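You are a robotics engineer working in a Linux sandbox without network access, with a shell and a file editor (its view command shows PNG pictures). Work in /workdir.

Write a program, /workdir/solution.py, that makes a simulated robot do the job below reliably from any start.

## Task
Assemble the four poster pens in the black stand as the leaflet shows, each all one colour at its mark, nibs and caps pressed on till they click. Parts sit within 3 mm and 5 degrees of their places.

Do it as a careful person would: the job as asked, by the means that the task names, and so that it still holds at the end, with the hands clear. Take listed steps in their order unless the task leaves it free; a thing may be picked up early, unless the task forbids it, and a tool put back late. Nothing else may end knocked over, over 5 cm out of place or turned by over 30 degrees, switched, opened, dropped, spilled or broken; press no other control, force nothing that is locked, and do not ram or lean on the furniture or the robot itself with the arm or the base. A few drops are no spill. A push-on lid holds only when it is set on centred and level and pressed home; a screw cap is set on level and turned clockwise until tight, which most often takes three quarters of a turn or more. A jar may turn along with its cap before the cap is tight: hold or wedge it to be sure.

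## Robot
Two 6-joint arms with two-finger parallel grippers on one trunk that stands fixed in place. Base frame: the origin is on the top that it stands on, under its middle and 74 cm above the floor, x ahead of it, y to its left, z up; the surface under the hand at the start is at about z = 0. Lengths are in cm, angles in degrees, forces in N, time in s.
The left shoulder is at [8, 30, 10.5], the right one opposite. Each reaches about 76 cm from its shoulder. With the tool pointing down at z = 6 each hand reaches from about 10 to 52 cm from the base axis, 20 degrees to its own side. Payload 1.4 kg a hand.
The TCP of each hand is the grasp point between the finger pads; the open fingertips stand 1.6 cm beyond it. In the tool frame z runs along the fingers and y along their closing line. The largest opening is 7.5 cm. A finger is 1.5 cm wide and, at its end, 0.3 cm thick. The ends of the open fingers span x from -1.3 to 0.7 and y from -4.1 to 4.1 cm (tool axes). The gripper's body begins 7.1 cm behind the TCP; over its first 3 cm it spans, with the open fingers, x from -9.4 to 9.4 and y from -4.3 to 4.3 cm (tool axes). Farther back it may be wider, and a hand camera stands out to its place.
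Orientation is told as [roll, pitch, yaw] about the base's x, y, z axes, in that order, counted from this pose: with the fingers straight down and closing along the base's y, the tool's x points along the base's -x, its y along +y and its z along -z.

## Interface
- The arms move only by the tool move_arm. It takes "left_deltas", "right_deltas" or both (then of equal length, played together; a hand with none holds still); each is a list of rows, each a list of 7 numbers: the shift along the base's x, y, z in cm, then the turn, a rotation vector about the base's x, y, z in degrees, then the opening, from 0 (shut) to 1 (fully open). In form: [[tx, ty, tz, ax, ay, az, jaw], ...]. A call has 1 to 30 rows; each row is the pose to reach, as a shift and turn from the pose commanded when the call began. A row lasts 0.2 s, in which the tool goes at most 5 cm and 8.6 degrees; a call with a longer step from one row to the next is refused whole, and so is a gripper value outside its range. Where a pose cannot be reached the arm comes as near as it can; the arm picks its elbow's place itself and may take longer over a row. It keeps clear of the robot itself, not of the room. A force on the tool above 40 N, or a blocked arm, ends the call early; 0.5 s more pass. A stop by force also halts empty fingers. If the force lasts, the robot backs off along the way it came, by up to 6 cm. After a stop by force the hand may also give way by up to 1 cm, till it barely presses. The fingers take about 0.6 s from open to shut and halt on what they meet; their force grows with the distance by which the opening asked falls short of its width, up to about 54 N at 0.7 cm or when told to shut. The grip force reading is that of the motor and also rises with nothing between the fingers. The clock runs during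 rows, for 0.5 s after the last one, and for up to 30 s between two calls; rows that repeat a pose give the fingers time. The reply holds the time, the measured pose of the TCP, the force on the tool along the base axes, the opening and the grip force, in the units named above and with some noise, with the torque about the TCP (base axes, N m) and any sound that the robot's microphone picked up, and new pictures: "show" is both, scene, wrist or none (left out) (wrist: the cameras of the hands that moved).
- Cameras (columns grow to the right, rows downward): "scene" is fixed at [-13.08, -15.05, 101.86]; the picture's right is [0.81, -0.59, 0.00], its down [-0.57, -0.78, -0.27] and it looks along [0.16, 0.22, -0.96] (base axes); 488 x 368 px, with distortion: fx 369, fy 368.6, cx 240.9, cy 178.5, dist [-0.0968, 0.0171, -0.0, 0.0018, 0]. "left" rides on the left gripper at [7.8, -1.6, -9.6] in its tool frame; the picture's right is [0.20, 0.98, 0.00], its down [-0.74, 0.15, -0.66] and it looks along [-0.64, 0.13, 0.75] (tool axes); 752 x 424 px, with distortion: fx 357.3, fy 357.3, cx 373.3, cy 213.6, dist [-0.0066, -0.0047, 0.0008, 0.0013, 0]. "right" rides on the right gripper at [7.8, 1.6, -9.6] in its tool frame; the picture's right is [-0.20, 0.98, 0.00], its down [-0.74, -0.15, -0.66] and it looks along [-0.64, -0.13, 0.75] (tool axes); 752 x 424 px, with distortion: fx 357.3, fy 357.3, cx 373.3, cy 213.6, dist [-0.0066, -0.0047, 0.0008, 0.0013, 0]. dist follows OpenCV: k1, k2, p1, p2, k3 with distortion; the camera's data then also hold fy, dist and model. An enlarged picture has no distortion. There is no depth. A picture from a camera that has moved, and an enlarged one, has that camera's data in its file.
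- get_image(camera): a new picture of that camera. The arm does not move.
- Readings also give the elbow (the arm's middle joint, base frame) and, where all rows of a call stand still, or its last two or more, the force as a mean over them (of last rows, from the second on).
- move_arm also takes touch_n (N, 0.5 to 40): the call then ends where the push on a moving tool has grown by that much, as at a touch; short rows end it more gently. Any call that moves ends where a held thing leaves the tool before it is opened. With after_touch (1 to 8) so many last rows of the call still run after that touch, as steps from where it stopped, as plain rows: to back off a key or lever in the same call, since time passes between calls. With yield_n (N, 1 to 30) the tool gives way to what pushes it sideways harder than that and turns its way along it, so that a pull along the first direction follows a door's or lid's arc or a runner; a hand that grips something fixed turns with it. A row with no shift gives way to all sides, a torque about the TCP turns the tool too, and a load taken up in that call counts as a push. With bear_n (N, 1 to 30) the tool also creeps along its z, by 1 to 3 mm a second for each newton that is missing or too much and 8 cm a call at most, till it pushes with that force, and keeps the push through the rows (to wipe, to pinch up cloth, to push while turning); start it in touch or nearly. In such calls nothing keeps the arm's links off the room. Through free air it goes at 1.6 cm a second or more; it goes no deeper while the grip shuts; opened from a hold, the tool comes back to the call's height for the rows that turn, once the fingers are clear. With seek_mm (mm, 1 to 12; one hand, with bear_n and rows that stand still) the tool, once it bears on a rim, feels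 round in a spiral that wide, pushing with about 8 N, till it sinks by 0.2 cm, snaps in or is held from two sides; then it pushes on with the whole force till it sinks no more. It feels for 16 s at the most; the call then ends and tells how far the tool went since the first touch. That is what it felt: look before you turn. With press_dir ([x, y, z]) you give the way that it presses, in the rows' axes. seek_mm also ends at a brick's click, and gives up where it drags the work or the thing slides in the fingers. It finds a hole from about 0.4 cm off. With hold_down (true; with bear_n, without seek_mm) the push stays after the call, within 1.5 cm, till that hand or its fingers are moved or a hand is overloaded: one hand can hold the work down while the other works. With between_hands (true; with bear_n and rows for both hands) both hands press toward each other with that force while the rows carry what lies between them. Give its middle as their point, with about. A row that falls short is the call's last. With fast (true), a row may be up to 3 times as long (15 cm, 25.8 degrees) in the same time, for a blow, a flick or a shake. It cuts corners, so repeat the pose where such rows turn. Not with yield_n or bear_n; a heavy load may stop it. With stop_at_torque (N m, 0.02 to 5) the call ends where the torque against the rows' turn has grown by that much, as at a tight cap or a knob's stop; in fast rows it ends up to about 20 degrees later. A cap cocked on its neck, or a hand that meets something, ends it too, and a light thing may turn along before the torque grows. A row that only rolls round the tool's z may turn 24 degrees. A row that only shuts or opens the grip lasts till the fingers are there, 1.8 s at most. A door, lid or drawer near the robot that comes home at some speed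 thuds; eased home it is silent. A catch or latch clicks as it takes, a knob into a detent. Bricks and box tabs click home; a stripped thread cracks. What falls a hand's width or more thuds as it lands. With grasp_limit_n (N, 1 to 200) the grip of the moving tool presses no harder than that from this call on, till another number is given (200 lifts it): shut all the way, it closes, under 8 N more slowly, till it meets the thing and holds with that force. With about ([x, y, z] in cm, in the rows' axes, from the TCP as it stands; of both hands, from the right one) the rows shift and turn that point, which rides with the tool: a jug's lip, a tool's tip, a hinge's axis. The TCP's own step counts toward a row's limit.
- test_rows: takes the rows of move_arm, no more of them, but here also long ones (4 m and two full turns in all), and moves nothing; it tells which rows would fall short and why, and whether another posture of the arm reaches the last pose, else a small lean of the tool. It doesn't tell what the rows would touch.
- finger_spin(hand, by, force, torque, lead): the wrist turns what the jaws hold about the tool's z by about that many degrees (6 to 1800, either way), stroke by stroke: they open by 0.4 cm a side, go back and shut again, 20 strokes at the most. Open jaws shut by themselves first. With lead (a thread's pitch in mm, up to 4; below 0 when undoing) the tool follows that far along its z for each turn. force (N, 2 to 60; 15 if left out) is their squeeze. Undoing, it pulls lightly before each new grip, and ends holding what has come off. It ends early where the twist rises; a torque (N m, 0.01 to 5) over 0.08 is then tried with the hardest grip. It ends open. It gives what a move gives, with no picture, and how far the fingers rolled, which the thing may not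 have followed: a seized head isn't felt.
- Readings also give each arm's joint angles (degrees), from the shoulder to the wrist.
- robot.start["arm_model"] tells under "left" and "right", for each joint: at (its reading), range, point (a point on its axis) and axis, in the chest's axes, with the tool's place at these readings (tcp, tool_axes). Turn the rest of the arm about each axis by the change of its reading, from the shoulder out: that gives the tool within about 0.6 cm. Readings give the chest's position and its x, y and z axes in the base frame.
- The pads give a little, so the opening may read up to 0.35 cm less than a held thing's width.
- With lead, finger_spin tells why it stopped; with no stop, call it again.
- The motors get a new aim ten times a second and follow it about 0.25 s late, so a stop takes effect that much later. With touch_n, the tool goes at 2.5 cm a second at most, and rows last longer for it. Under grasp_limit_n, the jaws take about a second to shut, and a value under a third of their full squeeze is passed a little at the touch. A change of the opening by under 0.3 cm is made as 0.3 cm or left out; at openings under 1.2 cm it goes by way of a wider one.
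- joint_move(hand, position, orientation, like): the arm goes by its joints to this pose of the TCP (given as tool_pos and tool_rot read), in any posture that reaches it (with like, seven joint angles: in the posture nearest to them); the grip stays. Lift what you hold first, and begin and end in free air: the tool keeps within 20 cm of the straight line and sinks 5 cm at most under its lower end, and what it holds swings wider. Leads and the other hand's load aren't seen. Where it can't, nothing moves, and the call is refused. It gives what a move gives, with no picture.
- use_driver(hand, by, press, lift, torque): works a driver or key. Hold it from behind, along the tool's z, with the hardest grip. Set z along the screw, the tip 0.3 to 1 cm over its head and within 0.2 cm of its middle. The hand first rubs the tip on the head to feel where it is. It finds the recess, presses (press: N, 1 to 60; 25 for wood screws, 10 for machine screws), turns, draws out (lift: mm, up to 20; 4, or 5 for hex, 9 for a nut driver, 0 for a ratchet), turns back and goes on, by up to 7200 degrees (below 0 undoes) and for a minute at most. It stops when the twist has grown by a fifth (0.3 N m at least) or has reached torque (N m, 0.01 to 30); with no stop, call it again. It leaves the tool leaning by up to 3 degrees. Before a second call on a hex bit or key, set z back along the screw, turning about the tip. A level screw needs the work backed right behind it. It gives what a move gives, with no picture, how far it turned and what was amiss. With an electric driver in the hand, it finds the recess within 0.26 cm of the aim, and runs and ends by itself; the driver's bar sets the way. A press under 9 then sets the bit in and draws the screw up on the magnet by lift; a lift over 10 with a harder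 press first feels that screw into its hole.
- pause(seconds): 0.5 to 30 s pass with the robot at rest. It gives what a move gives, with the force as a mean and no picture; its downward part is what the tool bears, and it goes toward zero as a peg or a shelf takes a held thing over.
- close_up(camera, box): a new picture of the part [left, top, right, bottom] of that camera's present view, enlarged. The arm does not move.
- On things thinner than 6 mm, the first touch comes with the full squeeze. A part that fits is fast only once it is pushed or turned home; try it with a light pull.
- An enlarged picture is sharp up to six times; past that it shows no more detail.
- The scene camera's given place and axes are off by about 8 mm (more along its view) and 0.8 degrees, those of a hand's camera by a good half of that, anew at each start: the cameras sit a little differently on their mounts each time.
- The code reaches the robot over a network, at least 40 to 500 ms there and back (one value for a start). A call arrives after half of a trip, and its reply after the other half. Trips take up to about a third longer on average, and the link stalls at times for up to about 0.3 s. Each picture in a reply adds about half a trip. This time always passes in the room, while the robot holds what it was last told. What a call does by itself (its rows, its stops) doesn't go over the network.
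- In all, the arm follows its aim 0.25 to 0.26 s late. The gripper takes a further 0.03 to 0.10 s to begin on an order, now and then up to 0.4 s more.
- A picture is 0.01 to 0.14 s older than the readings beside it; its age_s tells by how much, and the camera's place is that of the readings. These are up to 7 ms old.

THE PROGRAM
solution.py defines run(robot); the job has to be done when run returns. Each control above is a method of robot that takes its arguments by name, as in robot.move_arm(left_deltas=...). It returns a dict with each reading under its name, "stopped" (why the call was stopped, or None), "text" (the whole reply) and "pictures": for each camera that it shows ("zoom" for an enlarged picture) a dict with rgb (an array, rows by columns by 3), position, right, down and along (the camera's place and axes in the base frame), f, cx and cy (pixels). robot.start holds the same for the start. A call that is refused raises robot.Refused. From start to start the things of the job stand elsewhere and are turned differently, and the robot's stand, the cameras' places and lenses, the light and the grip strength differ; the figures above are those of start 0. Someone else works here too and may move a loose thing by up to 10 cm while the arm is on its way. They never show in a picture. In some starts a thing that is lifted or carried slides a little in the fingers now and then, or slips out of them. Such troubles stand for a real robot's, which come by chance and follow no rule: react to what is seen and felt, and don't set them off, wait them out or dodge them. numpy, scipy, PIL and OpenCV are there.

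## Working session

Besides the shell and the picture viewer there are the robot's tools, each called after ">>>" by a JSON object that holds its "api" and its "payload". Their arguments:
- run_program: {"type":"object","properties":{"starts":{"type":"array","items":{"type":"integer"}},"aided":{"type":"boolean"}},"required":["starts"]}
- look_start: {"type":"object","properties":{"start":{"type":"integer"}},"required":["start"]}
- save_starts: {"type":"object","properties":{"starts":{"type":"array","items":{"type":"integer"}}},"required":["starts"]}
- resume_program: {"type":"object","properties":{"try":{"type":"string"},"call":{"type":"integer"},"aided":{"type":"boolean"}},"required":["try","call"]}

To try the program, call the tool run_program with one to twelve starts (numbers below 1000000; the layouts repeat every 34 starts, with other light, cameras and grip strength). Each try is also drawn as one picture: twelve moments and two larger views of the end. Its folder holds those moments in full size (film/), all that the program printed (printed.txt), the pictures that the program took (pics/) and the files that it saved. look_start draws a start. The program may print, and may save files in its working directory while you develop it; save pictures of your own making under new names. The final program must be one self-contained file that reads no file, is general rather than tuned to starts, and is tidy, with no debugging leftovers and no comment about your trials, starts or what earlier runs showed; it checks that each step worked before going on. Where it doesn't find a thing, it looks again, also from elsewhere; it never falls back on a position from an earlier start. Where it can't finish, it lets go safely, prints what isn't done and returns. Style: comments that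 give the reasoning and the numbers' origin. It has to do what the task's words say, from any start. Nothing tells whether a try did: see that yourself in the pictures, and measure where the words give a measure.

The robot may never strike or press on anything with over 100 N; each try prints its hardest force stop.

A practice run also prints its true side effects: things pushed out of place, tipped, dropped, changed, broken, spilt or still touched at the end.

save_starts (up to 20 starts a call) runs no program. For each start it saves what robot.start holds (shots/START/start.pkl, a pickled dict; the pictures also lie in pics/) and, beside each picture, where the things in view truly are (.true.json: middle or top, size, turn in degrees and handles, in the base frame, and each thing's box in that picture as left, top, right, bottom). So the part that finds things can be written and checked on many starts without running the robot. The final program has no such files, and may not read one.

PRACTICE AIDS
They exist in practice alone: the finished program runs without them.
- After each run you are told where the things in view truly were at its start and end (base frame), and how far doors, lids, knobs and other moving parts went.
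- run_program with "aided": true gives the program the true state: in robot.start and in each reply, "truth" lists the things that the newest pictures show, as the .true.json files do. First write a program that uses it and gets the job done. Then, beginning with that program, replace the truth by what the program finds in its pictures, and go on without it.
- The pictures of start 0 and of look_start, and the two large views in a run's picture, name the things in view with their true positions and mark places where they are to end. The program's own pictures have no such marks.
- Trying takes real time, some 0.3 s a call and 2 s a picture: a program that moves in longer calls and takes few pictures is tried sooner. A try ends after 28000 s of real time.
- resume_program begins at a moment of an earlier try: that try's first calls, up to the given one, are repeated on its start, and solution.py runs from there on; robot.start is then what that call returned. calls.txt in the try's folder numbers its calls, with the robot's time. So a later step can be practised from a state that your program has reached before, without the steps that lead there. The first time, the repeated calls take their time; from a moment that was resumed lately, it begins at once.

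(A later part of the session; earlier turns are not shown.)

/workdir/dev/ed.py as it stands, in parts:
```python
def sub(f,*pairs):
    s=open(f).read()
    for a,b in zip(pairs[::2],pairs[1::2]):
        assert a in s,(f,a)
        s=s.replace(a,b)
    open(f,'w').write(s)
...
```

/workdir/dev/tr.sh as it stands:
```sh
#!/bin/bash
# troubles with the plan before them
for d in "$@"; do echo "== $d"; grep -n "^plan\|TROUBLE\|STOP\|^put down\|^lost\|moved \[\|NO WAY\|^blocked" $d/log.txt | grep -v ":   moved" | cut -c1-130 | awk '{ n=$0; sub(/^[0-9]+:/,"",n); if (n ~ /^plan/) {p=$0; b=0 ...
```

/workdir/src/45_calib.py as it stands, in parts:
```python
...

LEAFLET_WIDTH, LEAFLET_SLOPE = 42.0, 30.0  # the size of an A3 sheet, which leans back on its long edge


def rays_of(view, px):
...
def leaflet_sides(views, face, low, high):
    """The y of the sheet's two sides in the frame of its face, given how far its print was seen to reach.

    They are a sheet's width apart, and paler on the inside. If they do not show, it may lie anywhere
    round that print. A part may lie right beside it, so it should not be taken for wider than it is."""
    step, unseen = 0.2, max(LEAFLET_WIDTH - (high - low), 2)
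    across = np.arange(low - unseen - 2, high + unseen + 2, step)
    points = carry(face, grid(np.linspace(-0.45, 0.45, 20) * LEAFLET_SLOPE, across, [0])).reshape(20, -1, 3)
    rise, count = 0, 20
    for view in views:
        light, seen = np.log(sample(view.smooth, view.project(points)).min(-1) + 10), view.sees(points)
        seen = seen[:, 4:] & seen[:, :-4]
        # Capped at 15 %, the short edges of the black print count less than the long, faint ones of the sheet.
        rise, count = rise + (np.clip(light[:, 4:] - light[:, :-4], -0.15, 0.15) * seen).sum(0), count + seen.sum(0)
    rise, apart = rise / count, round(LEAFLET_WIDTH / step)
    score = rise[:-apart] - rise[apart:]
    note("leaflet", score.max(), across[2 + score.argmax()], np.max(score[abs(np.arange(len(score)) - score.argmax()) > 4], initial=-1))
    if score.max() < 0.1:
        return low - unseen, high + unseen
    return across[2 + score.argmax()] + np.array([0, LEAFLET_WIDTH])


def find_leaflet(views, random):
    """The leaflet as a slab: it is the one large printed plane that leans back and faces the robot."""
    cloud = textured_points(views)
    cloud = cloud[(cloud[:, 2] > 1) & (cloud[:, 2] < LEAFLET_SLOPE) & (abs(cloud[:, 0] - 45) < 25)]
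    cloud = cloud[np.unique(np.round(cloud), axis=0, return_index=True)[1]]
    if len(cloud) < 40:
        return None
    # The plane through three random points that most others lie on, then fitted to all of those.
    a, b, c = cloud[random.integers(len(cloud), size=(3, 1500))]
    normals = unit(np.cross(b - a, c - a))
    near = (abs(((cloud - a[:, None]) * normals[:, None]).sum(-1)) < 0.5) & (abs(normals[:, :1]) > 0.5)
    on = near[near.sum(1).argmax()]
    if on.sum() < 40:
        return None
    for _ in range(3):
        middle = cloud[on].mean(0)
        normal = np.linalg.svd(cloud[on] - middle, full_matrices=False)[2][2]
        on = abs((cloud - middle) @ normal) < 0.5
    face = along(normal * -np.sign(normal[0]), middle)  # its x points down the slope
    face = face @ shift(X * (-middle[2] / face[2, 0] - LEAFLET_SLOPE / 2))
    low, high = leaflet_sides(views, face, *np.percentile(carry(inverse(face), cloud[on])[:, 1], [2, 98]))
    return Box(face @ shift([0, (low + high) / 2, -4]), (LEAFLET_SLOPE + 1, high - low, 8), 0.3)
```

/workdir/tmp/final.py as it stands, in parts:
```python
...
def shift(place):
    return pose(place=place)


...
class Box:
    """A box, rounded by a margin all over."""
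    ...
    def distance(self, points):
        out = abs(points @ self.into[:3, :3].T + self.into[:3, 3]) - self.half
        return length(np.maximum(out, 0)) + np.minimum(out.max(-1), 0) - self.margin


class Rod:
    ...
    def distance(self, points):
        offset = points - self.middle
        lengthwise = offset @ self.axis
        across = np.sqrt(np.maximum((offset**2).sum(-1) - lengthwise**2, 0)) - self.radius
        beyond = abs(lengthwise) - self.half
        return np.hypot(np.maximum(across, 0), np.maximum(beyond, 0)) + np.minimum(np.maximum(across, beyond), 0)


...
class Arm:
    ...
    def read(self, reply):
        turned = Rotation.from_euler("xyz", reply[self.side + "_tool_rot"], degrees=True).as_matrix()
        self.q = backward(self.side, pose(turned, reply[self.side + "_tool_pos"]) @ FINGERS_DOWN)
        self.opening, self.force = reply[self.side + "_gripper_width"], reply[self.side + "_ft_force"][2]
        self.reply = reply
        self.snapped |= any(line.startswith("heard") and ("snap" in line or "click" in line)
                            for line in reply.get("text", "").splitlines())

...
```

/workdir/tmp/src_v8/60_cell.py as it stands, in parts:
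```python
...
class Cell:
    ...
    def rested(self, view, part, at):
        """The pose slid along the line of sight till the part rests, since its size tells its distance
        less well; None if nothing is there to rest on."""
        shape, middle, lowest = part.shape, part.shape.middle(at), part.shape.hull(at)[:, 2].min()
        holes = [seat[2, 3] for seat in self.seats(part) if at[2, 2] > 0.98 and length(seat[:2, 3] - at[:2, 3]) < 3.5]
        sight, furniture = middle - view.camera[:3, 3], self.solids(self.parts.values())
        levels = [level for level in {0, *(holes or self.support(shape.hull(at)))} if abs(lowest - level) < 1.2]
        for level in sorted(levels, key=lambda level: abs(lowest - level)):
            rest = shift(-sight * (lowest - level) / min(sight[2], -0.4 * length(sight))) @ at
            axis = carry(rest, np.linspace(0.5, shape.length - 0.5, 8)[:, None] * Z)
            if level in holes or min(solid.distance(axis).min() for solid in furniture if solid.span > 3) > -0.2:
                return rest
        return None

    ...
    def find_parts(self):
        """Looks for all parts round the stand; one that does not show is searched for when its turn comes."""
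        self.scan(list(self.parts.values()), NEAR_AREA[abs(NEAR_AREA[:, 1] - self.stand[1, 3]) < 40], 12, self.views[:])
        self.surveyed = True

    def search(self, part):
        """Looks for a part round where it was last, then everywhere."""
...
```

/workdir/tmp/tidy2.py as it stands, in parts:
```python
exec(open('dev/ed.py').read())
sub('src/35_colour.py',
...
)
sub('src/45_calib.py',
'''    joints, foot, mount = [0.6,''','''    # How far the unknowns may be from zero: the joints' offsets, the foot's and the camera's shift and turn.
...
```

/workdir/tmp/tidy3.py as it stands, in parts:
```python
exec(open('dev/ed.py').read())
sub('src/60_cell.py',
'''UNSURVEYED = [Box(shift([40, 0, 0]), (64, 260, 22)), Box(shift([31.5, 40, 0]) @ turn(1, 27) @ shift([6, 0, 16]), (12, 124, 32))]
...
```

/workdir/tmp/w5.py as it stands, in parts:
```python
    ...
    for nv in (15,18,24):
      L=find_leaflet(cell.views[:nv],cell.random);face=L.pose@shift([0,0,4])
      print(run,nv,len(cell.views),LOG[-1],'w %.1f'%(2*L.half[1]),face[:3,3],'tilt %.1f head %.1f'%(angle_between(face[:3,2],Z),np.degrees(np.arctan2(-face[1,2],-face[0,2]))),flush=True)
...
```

View /workdir/tmp/a.png

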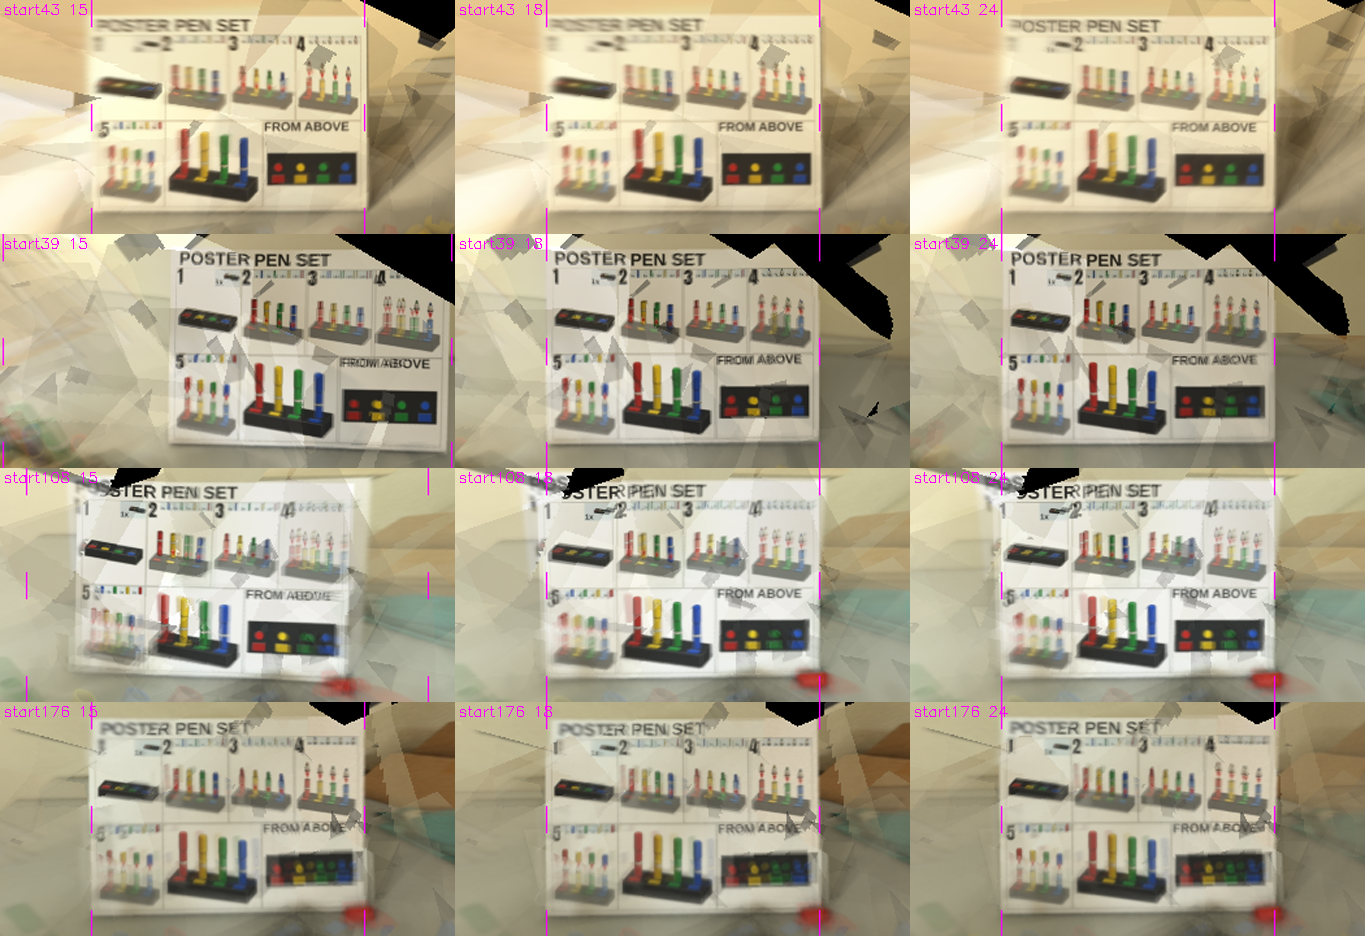

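```bash
cd /workdir; python3 - <<'E'
exec(open('dev/ed.py').read())
sub('src/45_calib.py','''    if score.max() < 0.1:
''','''    if score.max() < 0.07:  # half of what one clear side gives
''',
'''LEAFLET_WIDTH, LEAFLET_SLOPE = 42.0, 30.0  # the size of an A3 sheet, which leans back on its long edge
''','''LEAFLET_WIDTH, LEAFLET_SLOPE = 42.0, 30.0  # the size of an A3 sheet, which leans back on its long edge
LEAFLET_DEPTH = 17.0  # of its support, square to the sheet
''',
'''    return Box(face @ shift([0, (low + high) / 2, -4]), (LEAFLET_SLOPE + 1, high - low, 8), 0.3)
''','''    size = LEAFLET_SLOPE + 1, high - low, LEAFLET_DEPTH
    return Box(face @ shift([0, (low + high) / 2, -LEAFLET_DEPTH / 2]), size, 0.3)
''')
sub('src/60_cell.py','''12, self.views[:])
        self.surveyed = True
''','''12, self.views[:])
        self.leaflet = find_leaflet(self.views, self.random) or self.leaflet  # more pictures place it better
        self.surveyed = True
''',
'''            if level in holes or min(solid.distance(axis).min() for solid in furniture if solid.span > 3) > -0.2:
                return rest
''','''            # The leaflet's foot is known to half a centimetre only, and a part may lie against it.
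            gaps = [solid.distance(axis).min() + 0.7 * (solid is self.leaflet) for solid in furniture if solid.span > 3]
            if level in holes or min(gaps) > -0.2:
                return rest
''')
E
sed -i 's/shift(\[0,0,4\])/shift([0,0,L.half[2]])/' tmp/w[2345].py; python3 dev/final.py tmp/final.py; sed -n '/^def leaflet_sides/,$p' src/45_calib.py; dev/mk.sh dev/full.py
```

```text
unused local finger_outline _at
undefined set()
2743 lines; over 120: 0 over 130: 0 max 120
def leaflet_sides(views, face, low, high):
    """The y of the sheet's two sides in the frame of its face, given how far its print was seen to reach.

    They are a sheet's width apart, and paler on the inside. If they do not show, it may lie anywhere
    round that print. A part may lie right beside it, so it should not be taken for wider than it is."""
    step, unseen = 0.2, max(LEAFLET_WIDTH - (high - low), 2)
    across = np.arange(low - unseen - 2, high + unseen + 2, step)
    points = carry(face, grid(np.linspace(-0.45, 0.45, 20) * LEAFLET_SLOPE, across, [0])).reshape(20, -1, 3)
    rise, count = 0, 20
    for view in views:
        light, seen = np.log(sample(view.smooth, view.project(points)).min(-1) + 10), view.sees(points)
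        seen = seen[:, 4:] & seen[:, :-4]
        # Capped at 15 %, the short edges of the black print count less than the long, faint ones of the sheet.
        rise, count = rise + (np.clip(light[:, 4:] - light[:, :-4], -0.15, 0.15) * seen).sum(0), count + seen.sum(0)
    rise, apart = rise / count, round(LEAFLET_WIDTH / step)
    score = rise[:-apart] - rise[apart:]
    note("leaflet", score.max(), across[2 + score.argmax()], np.max(score[abs(np.arange(len(score)) - score.argmax()) > 4], initial=-1))
    if score.max() < 0.07:  # half of what one clear side gives
        return low - unseen, high + unseen
    return across[2 + score.argmax()] + np.array([0, LEAFLET_WIDTH])


def find_leaflet(views, random):
    """The leaflet as a slab: it is the one large printed plane that leans back and faces the robot."""
    cloud = textured_points(views)
    cloud = cloud[(cloud[:, 2] > 1) & (cloud[:, 2] < LEAFLET_SLOPE) & (abs(cloud[:, 0] - 45) < 25)]
    cloud = cloud[np.unique(np.round(cloud), axis=0, return_index=True)[1]]
    if len(cloud) < 40:
        return None
    # The plane through three random points that most others lie on, then fitted to all of those.
    a, b, c = cloud[random.integers(len(cloud), size=(3, 1500))]
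    normals = unit(np.cross(b - a, c - a))
    near = (abs(((cloud - a[:, None]) * normals[:, None]).sum(-1)) < 0.5) & (abs(normals[:, :1]) > 0.5)
    on = near[near.sum(1).argmax()]
    if on.sum() < 40:
        return None
    for _ in range(3):
        middle = cloud[on].mean(0)
        normal = np.linalg.svd(cloud[on] - middle, full_matrices=False)[2][2]
        on = abs((cloud - middle) @ normal) < 0.5
    face = along(normal * -np.sign(normal[0]), middle)  # its x points down the slope
    face = face @ shift(X * (-middle[2] / face[2, 0] - LEAFLET_SLOPE / 2))
    low, high = leaflet_sides(views, face, *np.percentile(carry(inverse(face), cloud[on])[:, 1], [2, 98]))
    size = LEAFLET_SLOPE + 1, high - low, LEAFLET_DEPTH
    return Box(face @ shift([0, (low + high) / 2, -LEAFLET_DEPTH / 2]), size, 0.3)
```

>>> {"api": "run_program", "payload": {"starts": [210,244,226,212,213,214,215,216]}}

```text
start 210: the program ran to its end; ended at 1580 s after 819 calls; force stops 0; side effects: none; picture: runs/039_start210/film.png
truly, at the start (base frame, cm): iron pen stand middle [21.2, 10.5, 1.9], turned -51.0 degrees; red pen barrel middle [22.4, 33.4, 5.2], turned -86.0 degrees; red ink core middle [16.9, 38.0, 4.6], turned -86.0 degrees; yellow pen barrel middle [21.7, 43.3, 5.2], turned -86.0 degrees; yellow ink core middle [17.6, 28.0, 4.6], turned -86.0 degrees; green pen barrel middle [22.8, 28.4, 5.2], turned -86.0 degrees; green ink core middle [16.6, 43.0, 4.6], turned -86.0 degrees; blue pen barrel middle [22.1, 38.4, 5.2], turned -86.0 degrees; blue ink core middle [17.3, 33.0, 4.6], turned -86.0 degrees; red pen nib middle [16.4, -19.0, 2.7], turned -90.0 degrees; yellow pen nib middle [16.4, -9.0, 2.7], turned -90.0 degrees; green pen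 nib middle [12.8, -1.4, 0.7], turned 132.0 degrees; blue pen nib middle [16.4, -14.0, 2.7], turned -90.0 degrees; barrel rack middle [19.7, 35.7, 1.2], turned -86.0 degrees; pen set leaflet middle [43.5, 15.5, 13.3], turned -91.0 degrees; teal t-shirt middle [43.3, -48.0, 3.0], its own corners (two of the hem, then the upper outer ends) [[35.6, -45.9, 0.2], [42.2, -50.9, 0.5], [42.1, -56.6, 0.1], [37.8, -39.1, 0.1]], the middle of its top edge [53.2, -50.5, 0.9], 18% lying open
truly, at the end (base frame, cm): iron pen stand middle [21.2, 10.5, 1.9], turned -51.0 degrees; yellow pen barrel middle [19.9, 12.7, 5.6], turned -128.0 degrees; green pen barrel middle [23.1, 8.8, 5.6], turned -142.0 degrees; blue pen barrel middle [26.3, 4.9, 5.6], turned -128.0 degrees; red pen cap middle [16.8, 16.5, 12.5], turned 123.0 degrees; yellow pen cap middle [19.9, 12.7, 12.5], turned -133.0 degrees; green pen nib middle [23.1, 8.8, 11.5], turned 59.0 degrees; green pen cap middle [23.1, 8.8, 12.5], turned 112.0 degrees; blue pen nib middle [26.3, 4.9, 11.5], turned -8.0 degrees; blue pen cap middle [26.3, 4.9, 12.5], turned -132.0 degrees; barrel rack middle [19.6, 35.7, 1.2], turned -86.0 degrees; teal t-shirt middle [43.3, -48.0, 3.0], its own corners (two of the hem, then the upper outer ends) [[35.6, -45.9, 0.2], [42.2, -50.9, 0.5], [42.1, -56.6, 0.1], [37.8, -39.1, 0.1]], the middle of its top edge [53.2, -50.5, 0.9], 18% lying open
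All four pens are assembled.
troubles 0 blocked 0 cpu 369 MB 351

start 244: the program ran to its end; ended at 1620 s after 825 calls; force stops 0; side effects: none; picture: runs/039_start244/film.png
truly, at the start (base frame, cm): iron pen stand middle [21.2, 10.5, 1.9], turned -51.0 degrees; red pen barrel middle [22.4, 33.4, 5.2], turned -86.0 degrees; red ink core middle [16.9, 38.0, 4.6], turned -86.0 degrees; yellow pen barrel middle [21.7, 43.3, 5.2], turned -86.0 degrees; yellow ink core middle [17.6, 28.0, 4.6], turned -86.0 degrees; green pen barrel middle [22.8, 28.4, 5.2], turned -86.0 degrees; green ink core middle [16.6, 43.0, 4.6], turned -86.0 degrees; blue pen barrel middle [22.1, 38.4, 5.2], turned -86.0 degrees; blue ink core middle [17.3, 33.0, 4.6], turned -86.0 degrees; red pen cap middle [32.5, -4.1, 1.0], turned -178.0 degrees; yellow pen nib middle [16.4, -9.0, 2.7], turned -90.0 degrees; green pen nib middle [12.8, -1.4, 0.7], turned 132.0 degrees; green pen cap middle [25.8, -22.7, 1.0], turned -86.0 degrees; blue pen nib middle [16.4, -14.0, 2.7], turned -90.0 degrees; blue pen cap middle [21.6, -9.0, 3.4], turned -90.0 degrees; barrel rack middle [19.7, 35.7, 1.2], turned -86.0 degrees
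truly, at the end (base frame, cm): iron pen stand middle [21.2, 10.5, 1.9], turned -51.0 degrees; green pen barrel middle [23.1, 8.8, 5.6], turned -125.0 degrees; blue pen barrel middle [26.2, 5.0, 5.6], turned -126.0 degrees; yellow pen cap middle [20.0, 12.6, 12.5], turned -132.0 degrees; green pen nib middle [23.1, 8.8, 11.5], turned -146.0 degrees; green pen cap middle [23.1, 8.8, 12.5], turned 115.0 degrees; blue pen nib middle [26.2, 5.0, 11.5], turned -13.0 degrees; blue pen cap middle [26.2, 5.0, 12.5], turned -145.0 degrees; barrel rack middle [19.6, 35.7, 1.2], turned -86.0 degrees; teal t-shirt middle [43.3, -48.0, 3.0], its own corners (two of the hem, then the upper outer ends) [[35.6, -45.9, 0.2], [42.2, -50.9, 0.5], [42.1, -56.6, 0.1], [37.8, -39.1, 0.1]], the middle of its top edge [53.2, -50.5, 0.9], 18% lying open
All four pens are assembled.
troubles 0 blocked 1 cpu 370 MB 353

start 226: the program ran to its end; ended at 1657 s after 881 calls; force stops 0; side effects: none; picture: runs/039_start226/film.png
truly, at the start (base frame, cm): iron pen stand middle [15.5, 15.4, 1.9], turned -161.0 degrees; red pen barrel middle [21.6, 33.4, 5.2], turned -93.0 degrees; yellow pen barrel middle [22.1, 43.3, 5.2], turned -93.0 degrees; yellow ink core middle [16.2, 28.6, 4.6], turned -93.0 degrees; green pen barrel middle [21.4, 28.4, 5.2], turned -93.0 degrees; blue pen barrel middle [21.9, 38.3, 5.2], turned -93.0 degrees; blue ink core middle [16.4, 33.6, 4.6], turned -93.0 degrees; red pen nib middle [13.7, -23.0, 0.7], turned -34.0 degrees; red pen cap middle [28.1, -6.2, 1.0], turned 129.0 degrees; yellow pen nib middle [16.4, -9.0, 2.7], turned -90.0 degrees; yellow pen cap middle [26.9, -17.0, 1.0], turned -3.0 degrees; green pen nib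 middle [16.4, -4.0, 2.7], turned -90.0 degrees; green pen cap middle [18.3, -19.1, 2.4], turned 108.0 degrees; blue pen nib middle [11.3, -12.2, 0.7], turned -166.0 degrees; blue pen cap middle [21.6, -9.0, 3.4], turned -90.0 degrees; barrel rack middle [19.2, 36.0, 1.2], turned -93.0 degrees
truly, at the end (base frame, cm): iron pen stand middle [15.5, 15.4, 1.9], turned -161.0 degrees; red pen barrel middle [22.8, 17.5, 5.6], turned -158.0 degrees; yellow pen barrel middle [18.0, 15.8, 5.6], turned -139.0 degrees; green pen barrel middle [13.3, 14.2, 5.6], turned -164.0 degrees; blue pen barrel middle [8.6, 12.5, 5.6], turned -175.0 degrees; red pen nib middle [22.8, 17.5, 11.5], turned -98.0 degrees; red pen cap middle [22.8, 17.5, 12.5], turned -102.0 degrees; yellow pen nib middle [18.0, 15.8, 11.5], turned -147.0 degrees; yellow pen cap middle [18.0, 15.8, 12.5], turned 13.0 degrees; green pen nib middle [13.3, 14.2, 11.5], turned -176.0 degrees; green pen cap middle [13.3, 14.2, 12.5], turned -91.0 degrees; blue pen cap middle [8.6, 12.5, 12.5], turned -147.0 degrees; barrel rack middle [19.2, 36.0, 1.2], turned -93.0 degrees
All four pens are assembled.
troubles 0 blocked 6 cpu 371 MB 352

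start 212: the program ran to its end; ended at 1987 s after 964 calls; force stops 0; side effects: none; picture: runs/039_start212/film.png
truly, at the start (base frame, cm): iron pen stand middle [21.4, 13.2, 1.9], turned -43.0 degrees; red pen barrel middle [22.1, 33.4, 5.2], turned -87.0 degrees; red ink core middle [16.6, 38.1, 4.6], turned -87.0 degrees; yellow pen barrel middle [21.5, 43.4, 5.2], turned -87.0 degrees; yellow ink core middle [17.2, 28.1, 4.6], turned -87.0 degrees; green pen barrel middle [22.4, 28.4, 5.2], turned -87.0 degrees; green ink core middle [16.3, 43.1, 4.6], turned -87.0 degrees; blue pen barrel middle [21.8, 38.4, 5.2], turned -87.0 degrees; blue ink core middle [16.9, 33.1, 4.6], turned -87.0 degrees; red pen nib middle [13.8, -22.6, 0.7], turned 16.0 degrees; red pen cap middle [20.3, 3.3, 1.0], turned -64.0 degrees; yellow pen nib middle [13.1, -8.6, 0.7], turned 139.0 degrees; yellow pen cap middle [21.6, -14.0, 3.4], turned -90.0 degrees; green pen nib middle [13.3, -2.5, 0.7], turned -69.0 degrees; green pen cap middle [20.6, -24.6, 1.0], turned -123.0 degrees; blue pen nib middle [16.4, -14.0, 2.7], turned -90.0 degrees
truly, at the end (base frame, cm): iron pen stand middle [21.4, 13.2, 1.9], turned -43.0 degrees; green pen barrel middle [23.5, 11.7, 5.6], turned -138.0 degrees; yellow pen cap middle [19.8, 15.2, 12.5], turned -5.0 degrees; green pen nib middle [23.5, 11.7, 11.5], turned -100.0 degrees; green pen cap middle [23.5, 11.7, 12.5], turned 131.0 degrees; blue pen cap middle [27.1, 8.3, 12.5], turned -151.0 degrees; barrel rack middle [19.3, 35.7, 1.2], turned -87.0 degrees
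All four pens are assembled.
troubles 0 blocked 8 cpu 409 MB 352

start 213: the program ran to its end; ended at 1746 s after 941 calls; force stops 0; side effects: none; picture: runs/039_start213/film.png
truly, at the start (base frame, cm): iron pen stand middle [17.7, 47.2, 1.9], turned 3.0 degrees; red pen barrel middle [21.6, 63.0, 5.2], turned -90.0 degrees; red ink core middle [16.4, 68.0, 4.6], turned -90.0 degrees; yellow pen barrel middle [21.6, 73.0, 5.2], turned -90.0 degrees; yellow ink core middle [16.4, 58.0, 4.6], turned -90.0 degrees; green pen barrel middle [21.6, 58.0, 5.2], turned -90.0 degrees; green ink core middle [16.4, 73.0, 4.6], turned -90.0 degrees; blue pen barrel middle [21.6, 68.0, 5.2], turned -90.0 degrees; blue ink core middle [16.4, 63.0, 4.6], turned -90.0 degrees; red pen cap middle [23.6, 27.7, 2.4], turned 143.0 degrees; yellow pen nib middle [13.0, 22.3, 1.3], turned 172.0 degrees; yellow pen cap middle [23.5, 16.2, 2.4], turned 137.0 degrees; green pen nib middle [17.5, 29.3, 0.7], turned -4.0 degrees; green pen cap middle [25.7, 5.8, 1.0], turned 88.0 degrees; blue pen cap middle [20.6, 22.8, 2.4], turned -37.0 degrees; teal t-shirt middle [43.3, -18.0, 3.0], its own corners (two of the hem, then the upper outer ends) [[35.6, -15.9, 0.2], [42.2, -20.9, 0.5], [42.1, -26.6, 0.1], [37.8, -9.1, 0.1]], the middle of its top edge [53.2, -20.5, 0.9], 18% lying open
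truly, at the end (base frame, cm): iron pen stand middle [17.7, 47.2, 1.9], turned 3.0 degrees; red pen barrel middle [10.2, 47.2, 5.6], turned -25.0 degrees; yellow pen barrel middle [15.2, 47.5, 5.6], turned -91.0 degrees; green pen barrel middle [20.2, 47.7, 5.6], turned -53.0 degrees; blue pen barrel middle [25.2, 48.0, 5.6], turned -121.0 degrees; red pen cap middle [10.2, 47.2, 12.5], turned -127.0 degrees; yellow pen cap middle [15.2, 47.5, 12.5], turned -103.0 degrees; green pen nib middle [20.2, 47.7, 11.5], turned -63.0 degrees; green pen cap middle [20.2, 47.7, 12.5], turned -149.0 degrees; blue pen nib middle [25.2, 48.0, 11.5], turned 111.0 degrees; blue pen cap middle [25.2, 48.0, 12.5], turned -84.0 degrees; barrel rack middle [19.0, 65.5, 1.2], turned -90.0 degrees; pen set leaflet middle [42.4, 47.0, 13.3], turned -99.0 degrees
All four pens are assembled.
troubles 2 blocked 2 cpu 400 MB 366

start 214: the program ran to its end; ended at 1502 s after 786 calls; force stops 0; side effects: none; picture: runs/039_start214/film.png
truly, at the start (base frame, cm): iron pen stand middle [20.0, 9.0, 1.9], turned 22.0 degrees; red pen barrel middle [21.6, 33.0, 5.2], turned -90.0 degrees; red ink core middle [16.4, 38.0, 4.6], turned -90.0 degrees; yellow pen barrel middle [21.6, 43.0, 5.2], turned -90.0 degrees; green pen barrel middle [21.6, 28.0, 5.2], turned -90.0 degrees; green ink core middle [16.4, 43.0, 4.6], turned -90.0 degrees; blue pen barrel middle [21.6, 38.0, 5.2], turned -90.0 degrees; blue ink core middle [16.4, 33.0, 4.6], turned -90.0 degrees; red pen cap middle [20.9, -0.4, 1.0], turned -4.0 degrees; yellow pen nib middle [16.4, -9.0, 2.7], turned -90.0 degrees; yellow pen cap middle [21.6, -14.0, 3.4], turned -90.0 degrees; green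 pen nib middle [16.4, -4.0, 2.7], turned -90.0 degrees; green pen cap middle [28.5, -20.2, 1.0], turned 161.0 degrees; blue pen cap middle [21.6, -9.0, 3.4], turned -90.0 degrees; barrel rack middle [19.0, 35.5, 1.2], turned -90.0 degrees; teal t-shirt middle [43.3, -48.0, 3.0], its own corners (two of the hem, then the upper outer ends) [[35.6, -45.9, 0.2], [42.2, -50.9, 0.5], [42.1, -56.6, 0.1], [37.8, -39.1, 0.1]], the middle of its top edge [53.2, -50.5, 0.9], 18% lying open
truly, at the end (base frame, cm): iron pen stand middle [20.0, 9.0, 1.9], turned 22.0 degrees; red pen barrel middle [12.9, 6.6, 5.6], turned 163.0 degrees; yellow pen barrel middle [17.5, 8.5, 5.6], turned -156.0 degrees; green pen barrel middle [22.2, 10.4, 5.6], turned -170.0 degrees; blue pen barrel middle [26.8, 12.1, 5.6], turned -151.0 degrees; red pen nib middle [12.9, 6.6, 11.5], turned 16.0 degrees; red pen cap middle [12.9, 6.6, 12.5], turned -103.0 degrees; yellow pen nib middle [17.5, 8.5, 11.5], turned -149.0 degrees; yellow pen cap middle [17.5, 8.5, 12.5], turned -35.0 degrees; green pen nib middle [22.2, 10.4, 11.5], turned -127.0 degrees; green pen cap middle [22.2, 10.4, 12.5], turned 82.0 degrees; blue pen nib middle [26.8, 12.1, 11.5], turned -73.0 degrees; blue pen cap middle [26.8, 12.1, 12.5], turned -114.0 degrees; barrel rack middle [19.0, 35.5, 1.2], turned -90.0 degrees
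All four pens are assembled.
troubles 0 blocked 2 cpu 307 MB 352

start 215: the program ran to its end; ended at 1401 s after 830 calls; force stops 0; side effects: none; picture: runs/039_start215/film.png
truly, at the start (base frame, cm): iron pen stand middle [18.2, 14.4, 1.9], turned 10.0 degrees; red pen barrel middle [21.6, 33.0, 5.2], turned -90.0 degrees; red ink core middle [16.4, 38.0, 4.6], turned -90.0 degrees; yellow pen barrel middle [21.6, 43.0, 5.2], turned -90.0 degrees; yellow ink core middle [16.4, 28.0, 4.6], turned -90.0 degrees; green pen barrel middle [21.6, 28.0, 5.2], turned -90.0 degrees; green ink core middle [16.4, 43.0, 4.6], turned -90.0 degrees; blue pen barrel middle [21.6, 38.0, 5.2], turned -90.0 degrees; blue ink core middle [16.4, 33.0, 4.6], turned -90.0 degrees; yellow pen nib middle [16.7, -9.1, 2.7], turned -88.0 degrees; green pen nib middle [10.9, -4.5, 0.7], turned 166.0 degrees; green pen cap middle [17.7, -27.7, 1.0], turned -137.0 degrees; blue pen nib middle [16.9, -14.1, 2.7], turned -88.0 degrees; blue pen cap middle [21.9, -8.9, 3.4], turned -88.0 degrees; barrel rack middle [19.0, 35.5, 1.2], turned -90.0 degrees; teal t-shirt middle [43.3, -48.0, 3.0], its own corners (two of the hem, then the upper outer ends) [[35.6, -45.9, 0.2], [42.2, -50.9, 0.5], [42.1, -56.6, 0.1], [37.8, -39.1, 0.1]], the middle of its top edge [53.2, -50.5, 0.9], 18% lying open
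truly, at the end (base frame, cm): iron pen stand middle [18.2, 14.4, 1.9], turned 10.0 degrees; green pen barrel middle [20.5, 15.2, 5.6], turned 178.0 degrees; blue pen barrel middle [25.4, 16.1, 5.6], turned -141.0 degrees; red pen cap middle [10.7, 13.4, 12.5], turned -140.0 degrees; yellow pen cap middle [15.6, 14.3, 12.5], turned -17.0 degrees; green pen nib middle [20.5, 15.2, 11.5], turned -88.0 degrees; green pen cap middle [20.5, 15.2, 12.5], turned -120.0 degrees; blue pen nib middle [25.4, 16.1, 11.5], turned -4.0 degrees; blue pen cap middle [25.4, 16.1, 12.5], turned -123.0 degrees; barrel rack middle [19.0, 35.5, 1.2], turned -90.0 degrees
All four pens are assembled.
troubles 0 blocked 2 cpu 301 MB 353

start 216: the program ran to its end; ended at 1950 s after 980 calls; force stops 0; side effects: none; picture: runs/039_start216/film.png
truly, at the start (base frame, cm): iron pen stand middle [15.8, 9.7, 1.9], turned 16.0 degrees; red pen barrel middle [21.6, 33.0, 5.2], turned -90.0 degrees; red ink core middle [16.4, 38.0, 4.6], turned -90.0 degrees; yellow pen barrel middle [21.6, 43.0, 5.2], turned -90.0 degrees; yellow ink core middle [16.4, 28.0, 4.6], turned -90.0 degrees; green pen barrel middle [21.6, 28.0, 5.2], turned -90.0 degrees; green ink core middle [16.4, 43.0, 4.6], turned -90.0 degrees; blue pen barrel middle [21.6, 38.0, 5.2], turned -90.0 degrees; blue ink core middle [16.4, 33.0, 4.6], turned -90.0 degrees; yellow pen nib middle [10.6, -7.6, 0.7], turned 161.0 degrees; yellow pen cap middle [21.6, -14.0, 3.4], turned -90.0 degrees; green pen cap middle [21.6, -19.0, 3.4], turned -90.0 degrees; blue pen nib middle [12.8, -13.1, 1.2], turned -171.0 degrees; blue pen cap middle [26.2, -10.1, 1.0], turned 15.0 degrees; barrel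 rack middle [19.0, 35.5, 1.2], turned -90.0 degrees; teal t-shirt middle [43.3, -48.0, 3.0], its own corners (two of the hem, then the upper outer ends) [[35.6, -45.9, 0.2], [42.2, -50.9, 0.5], [42.1, -56.6, 0.1], [37.8, -39.1, 0.1]], the middle of its top edge [53.2, -50.5, 0.9], 18% lying open
truly, at the end (base frame, cm): iron pen stand middle [15.8, 9.7, 1.9], turned 16.0 degrees; red pen barrel middle [8.4, 8.0, 5.6], turned 36.0 degrees; yellow pen barrel middle [13.2, 9.4, 5.6], turned -167.0 degrees; blue pen barrel middle [22.8, 12.2, 5.6], turned -155.0 degrees; red pen cap middle [8.4, 8.0, 12.5], turned -103.0 degrees; yellow pen cap middle [13.2, 9.4, 12.5], turned -23.0 degrees; green pen cap middle [18.1, 10.8, 12.5], turned -39.0 degrees; blue pen nib middle [22.8, 12.2, 11.5], turned -93.0 degrees; blue pen cap middle [22.8, 12.2, 12.5], turned -33.0 degrees; barrel rack middle [19.0, 35.5, 1.2], turned -90.0 degrees
All four pens are assembled.
troubles 2 blocked 3 cpu 449 MB 351
```

```bash
cd /workdir && mkdir -p tmp/src_v9 && cp src/*.py tmp/src_v9/ && dev/tr.sh runs/039_start213 runs/039_start216; ls runs | tail -12
```

```text
== runs/039_start213
473:plan green nib  left lean 73 open 2.66 cost 7.71 11.67
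474:put down green nib [19.51 -2.18  1.06] [-0.49  0.86 -0.16] 8.5 0.6
542:plan blue nib  None None
543:put down blue nib [20.65 64.61  3.46] [-0.86  0.49 -0.16] 8.16 0.6
693:plan green cap  left lean -47 open 3.25 cost 3.21 4.18
727:STOP ['left hand out of reach, approached as far as the arm can: row 2 (row 2: joint 6 at its end (1 is at the shoulder); shor
728:TROUBLE the left arm refused a move: row 1 steps farther than a row can; nothing moved 
731:STOP ["left hand out of reach, approached as far as the arm can: row 1 (row 1: the arm would meet the robot's body; short by 0
781:plan green cap  left lean 55 open 3.25 cost 2.19 2.19
786:TROUBLE the fingers missed the green cap 
== runs/039_start216
177:plan red barrel  left lean 13 open 3.10 cost 0.39 0.45
183:STOP [] stopped in row 11 (left hand): the held thing left the tool; the commanded pose is now the measured one [-85.12 -16.1 
184:TROUBLE the left arm was stopped on its way 
185:lost red barrel
297:plan red barrel  None None
298:put down red barrel [23.98 22.85  0.9 ] [-0.87 -0.5   0.  ] 12.81 0.6
301:plan red barrel rough left lean 90 open 3.10 cost 0.20 2.20
305:TROUBLE the red barrel is not where it was 
351:plan red barrel  None None
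352:put down red barrel [23.98 22.85  0.9 ] [-0.87 -0.5   0.  ] 14.6 0.6
458:plan blue core  left lean 13 open 2.46 cost 1.25 2.22 [1.11 0.   7.23] BLOCKED3
515:plan red nib  right lean 79 open 2.66 cost 4.53 5.51
516:put down red nib [ 20.49 -28.7    1.06] [ 0.49 -0.86 -0.16] 6.66 0.6
038_start208
038_start209
038_start210
038_start211
039_start210
039_start212
039_start213
039_start214
039_start215
039_start216
039_start226
039_start244
```

```bash
cd /workdir && ls runs/039_start212 runs/039_start212/film runs/039_start244; wc -l src/*.py
```

```text
runs/039_start212:
barrel.pkl
calls.txt
cap.pkl
core.pkl
film
film.png
log.txt
nib.pkl
pics
printed.txt
solution.py
state.pkl
survey.pkl

runs/039_start212/film:
00_0s.png
01_49s.png
02_111s.png
03_180s.png
04_303s.png
05_466s.png
06_712s.png
07_981s.png
08_1270s.png
09_1499s.png
10_1759s.png
11_1987s.png

runs/039_start244:
barrel.pkl
calls.txt
cap.pkl
core.pkl
film
film.png
log.txt
nib.pkl
pics
printed.txt
solution.py
state.pkl
survey.pkl
   184 src/10_geom.py
   230 src/20_space.py
   199 src/30_view.py
   191 src/35_colour.py
   160 src/40_arm.py
   133 src/45_calib.py
   162 src/50_parts.py
   261 src/55_find.py
   404 src/60_cell.py
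   288 src/70_grips.py
   569 src/80_job.py
  2781 total
```

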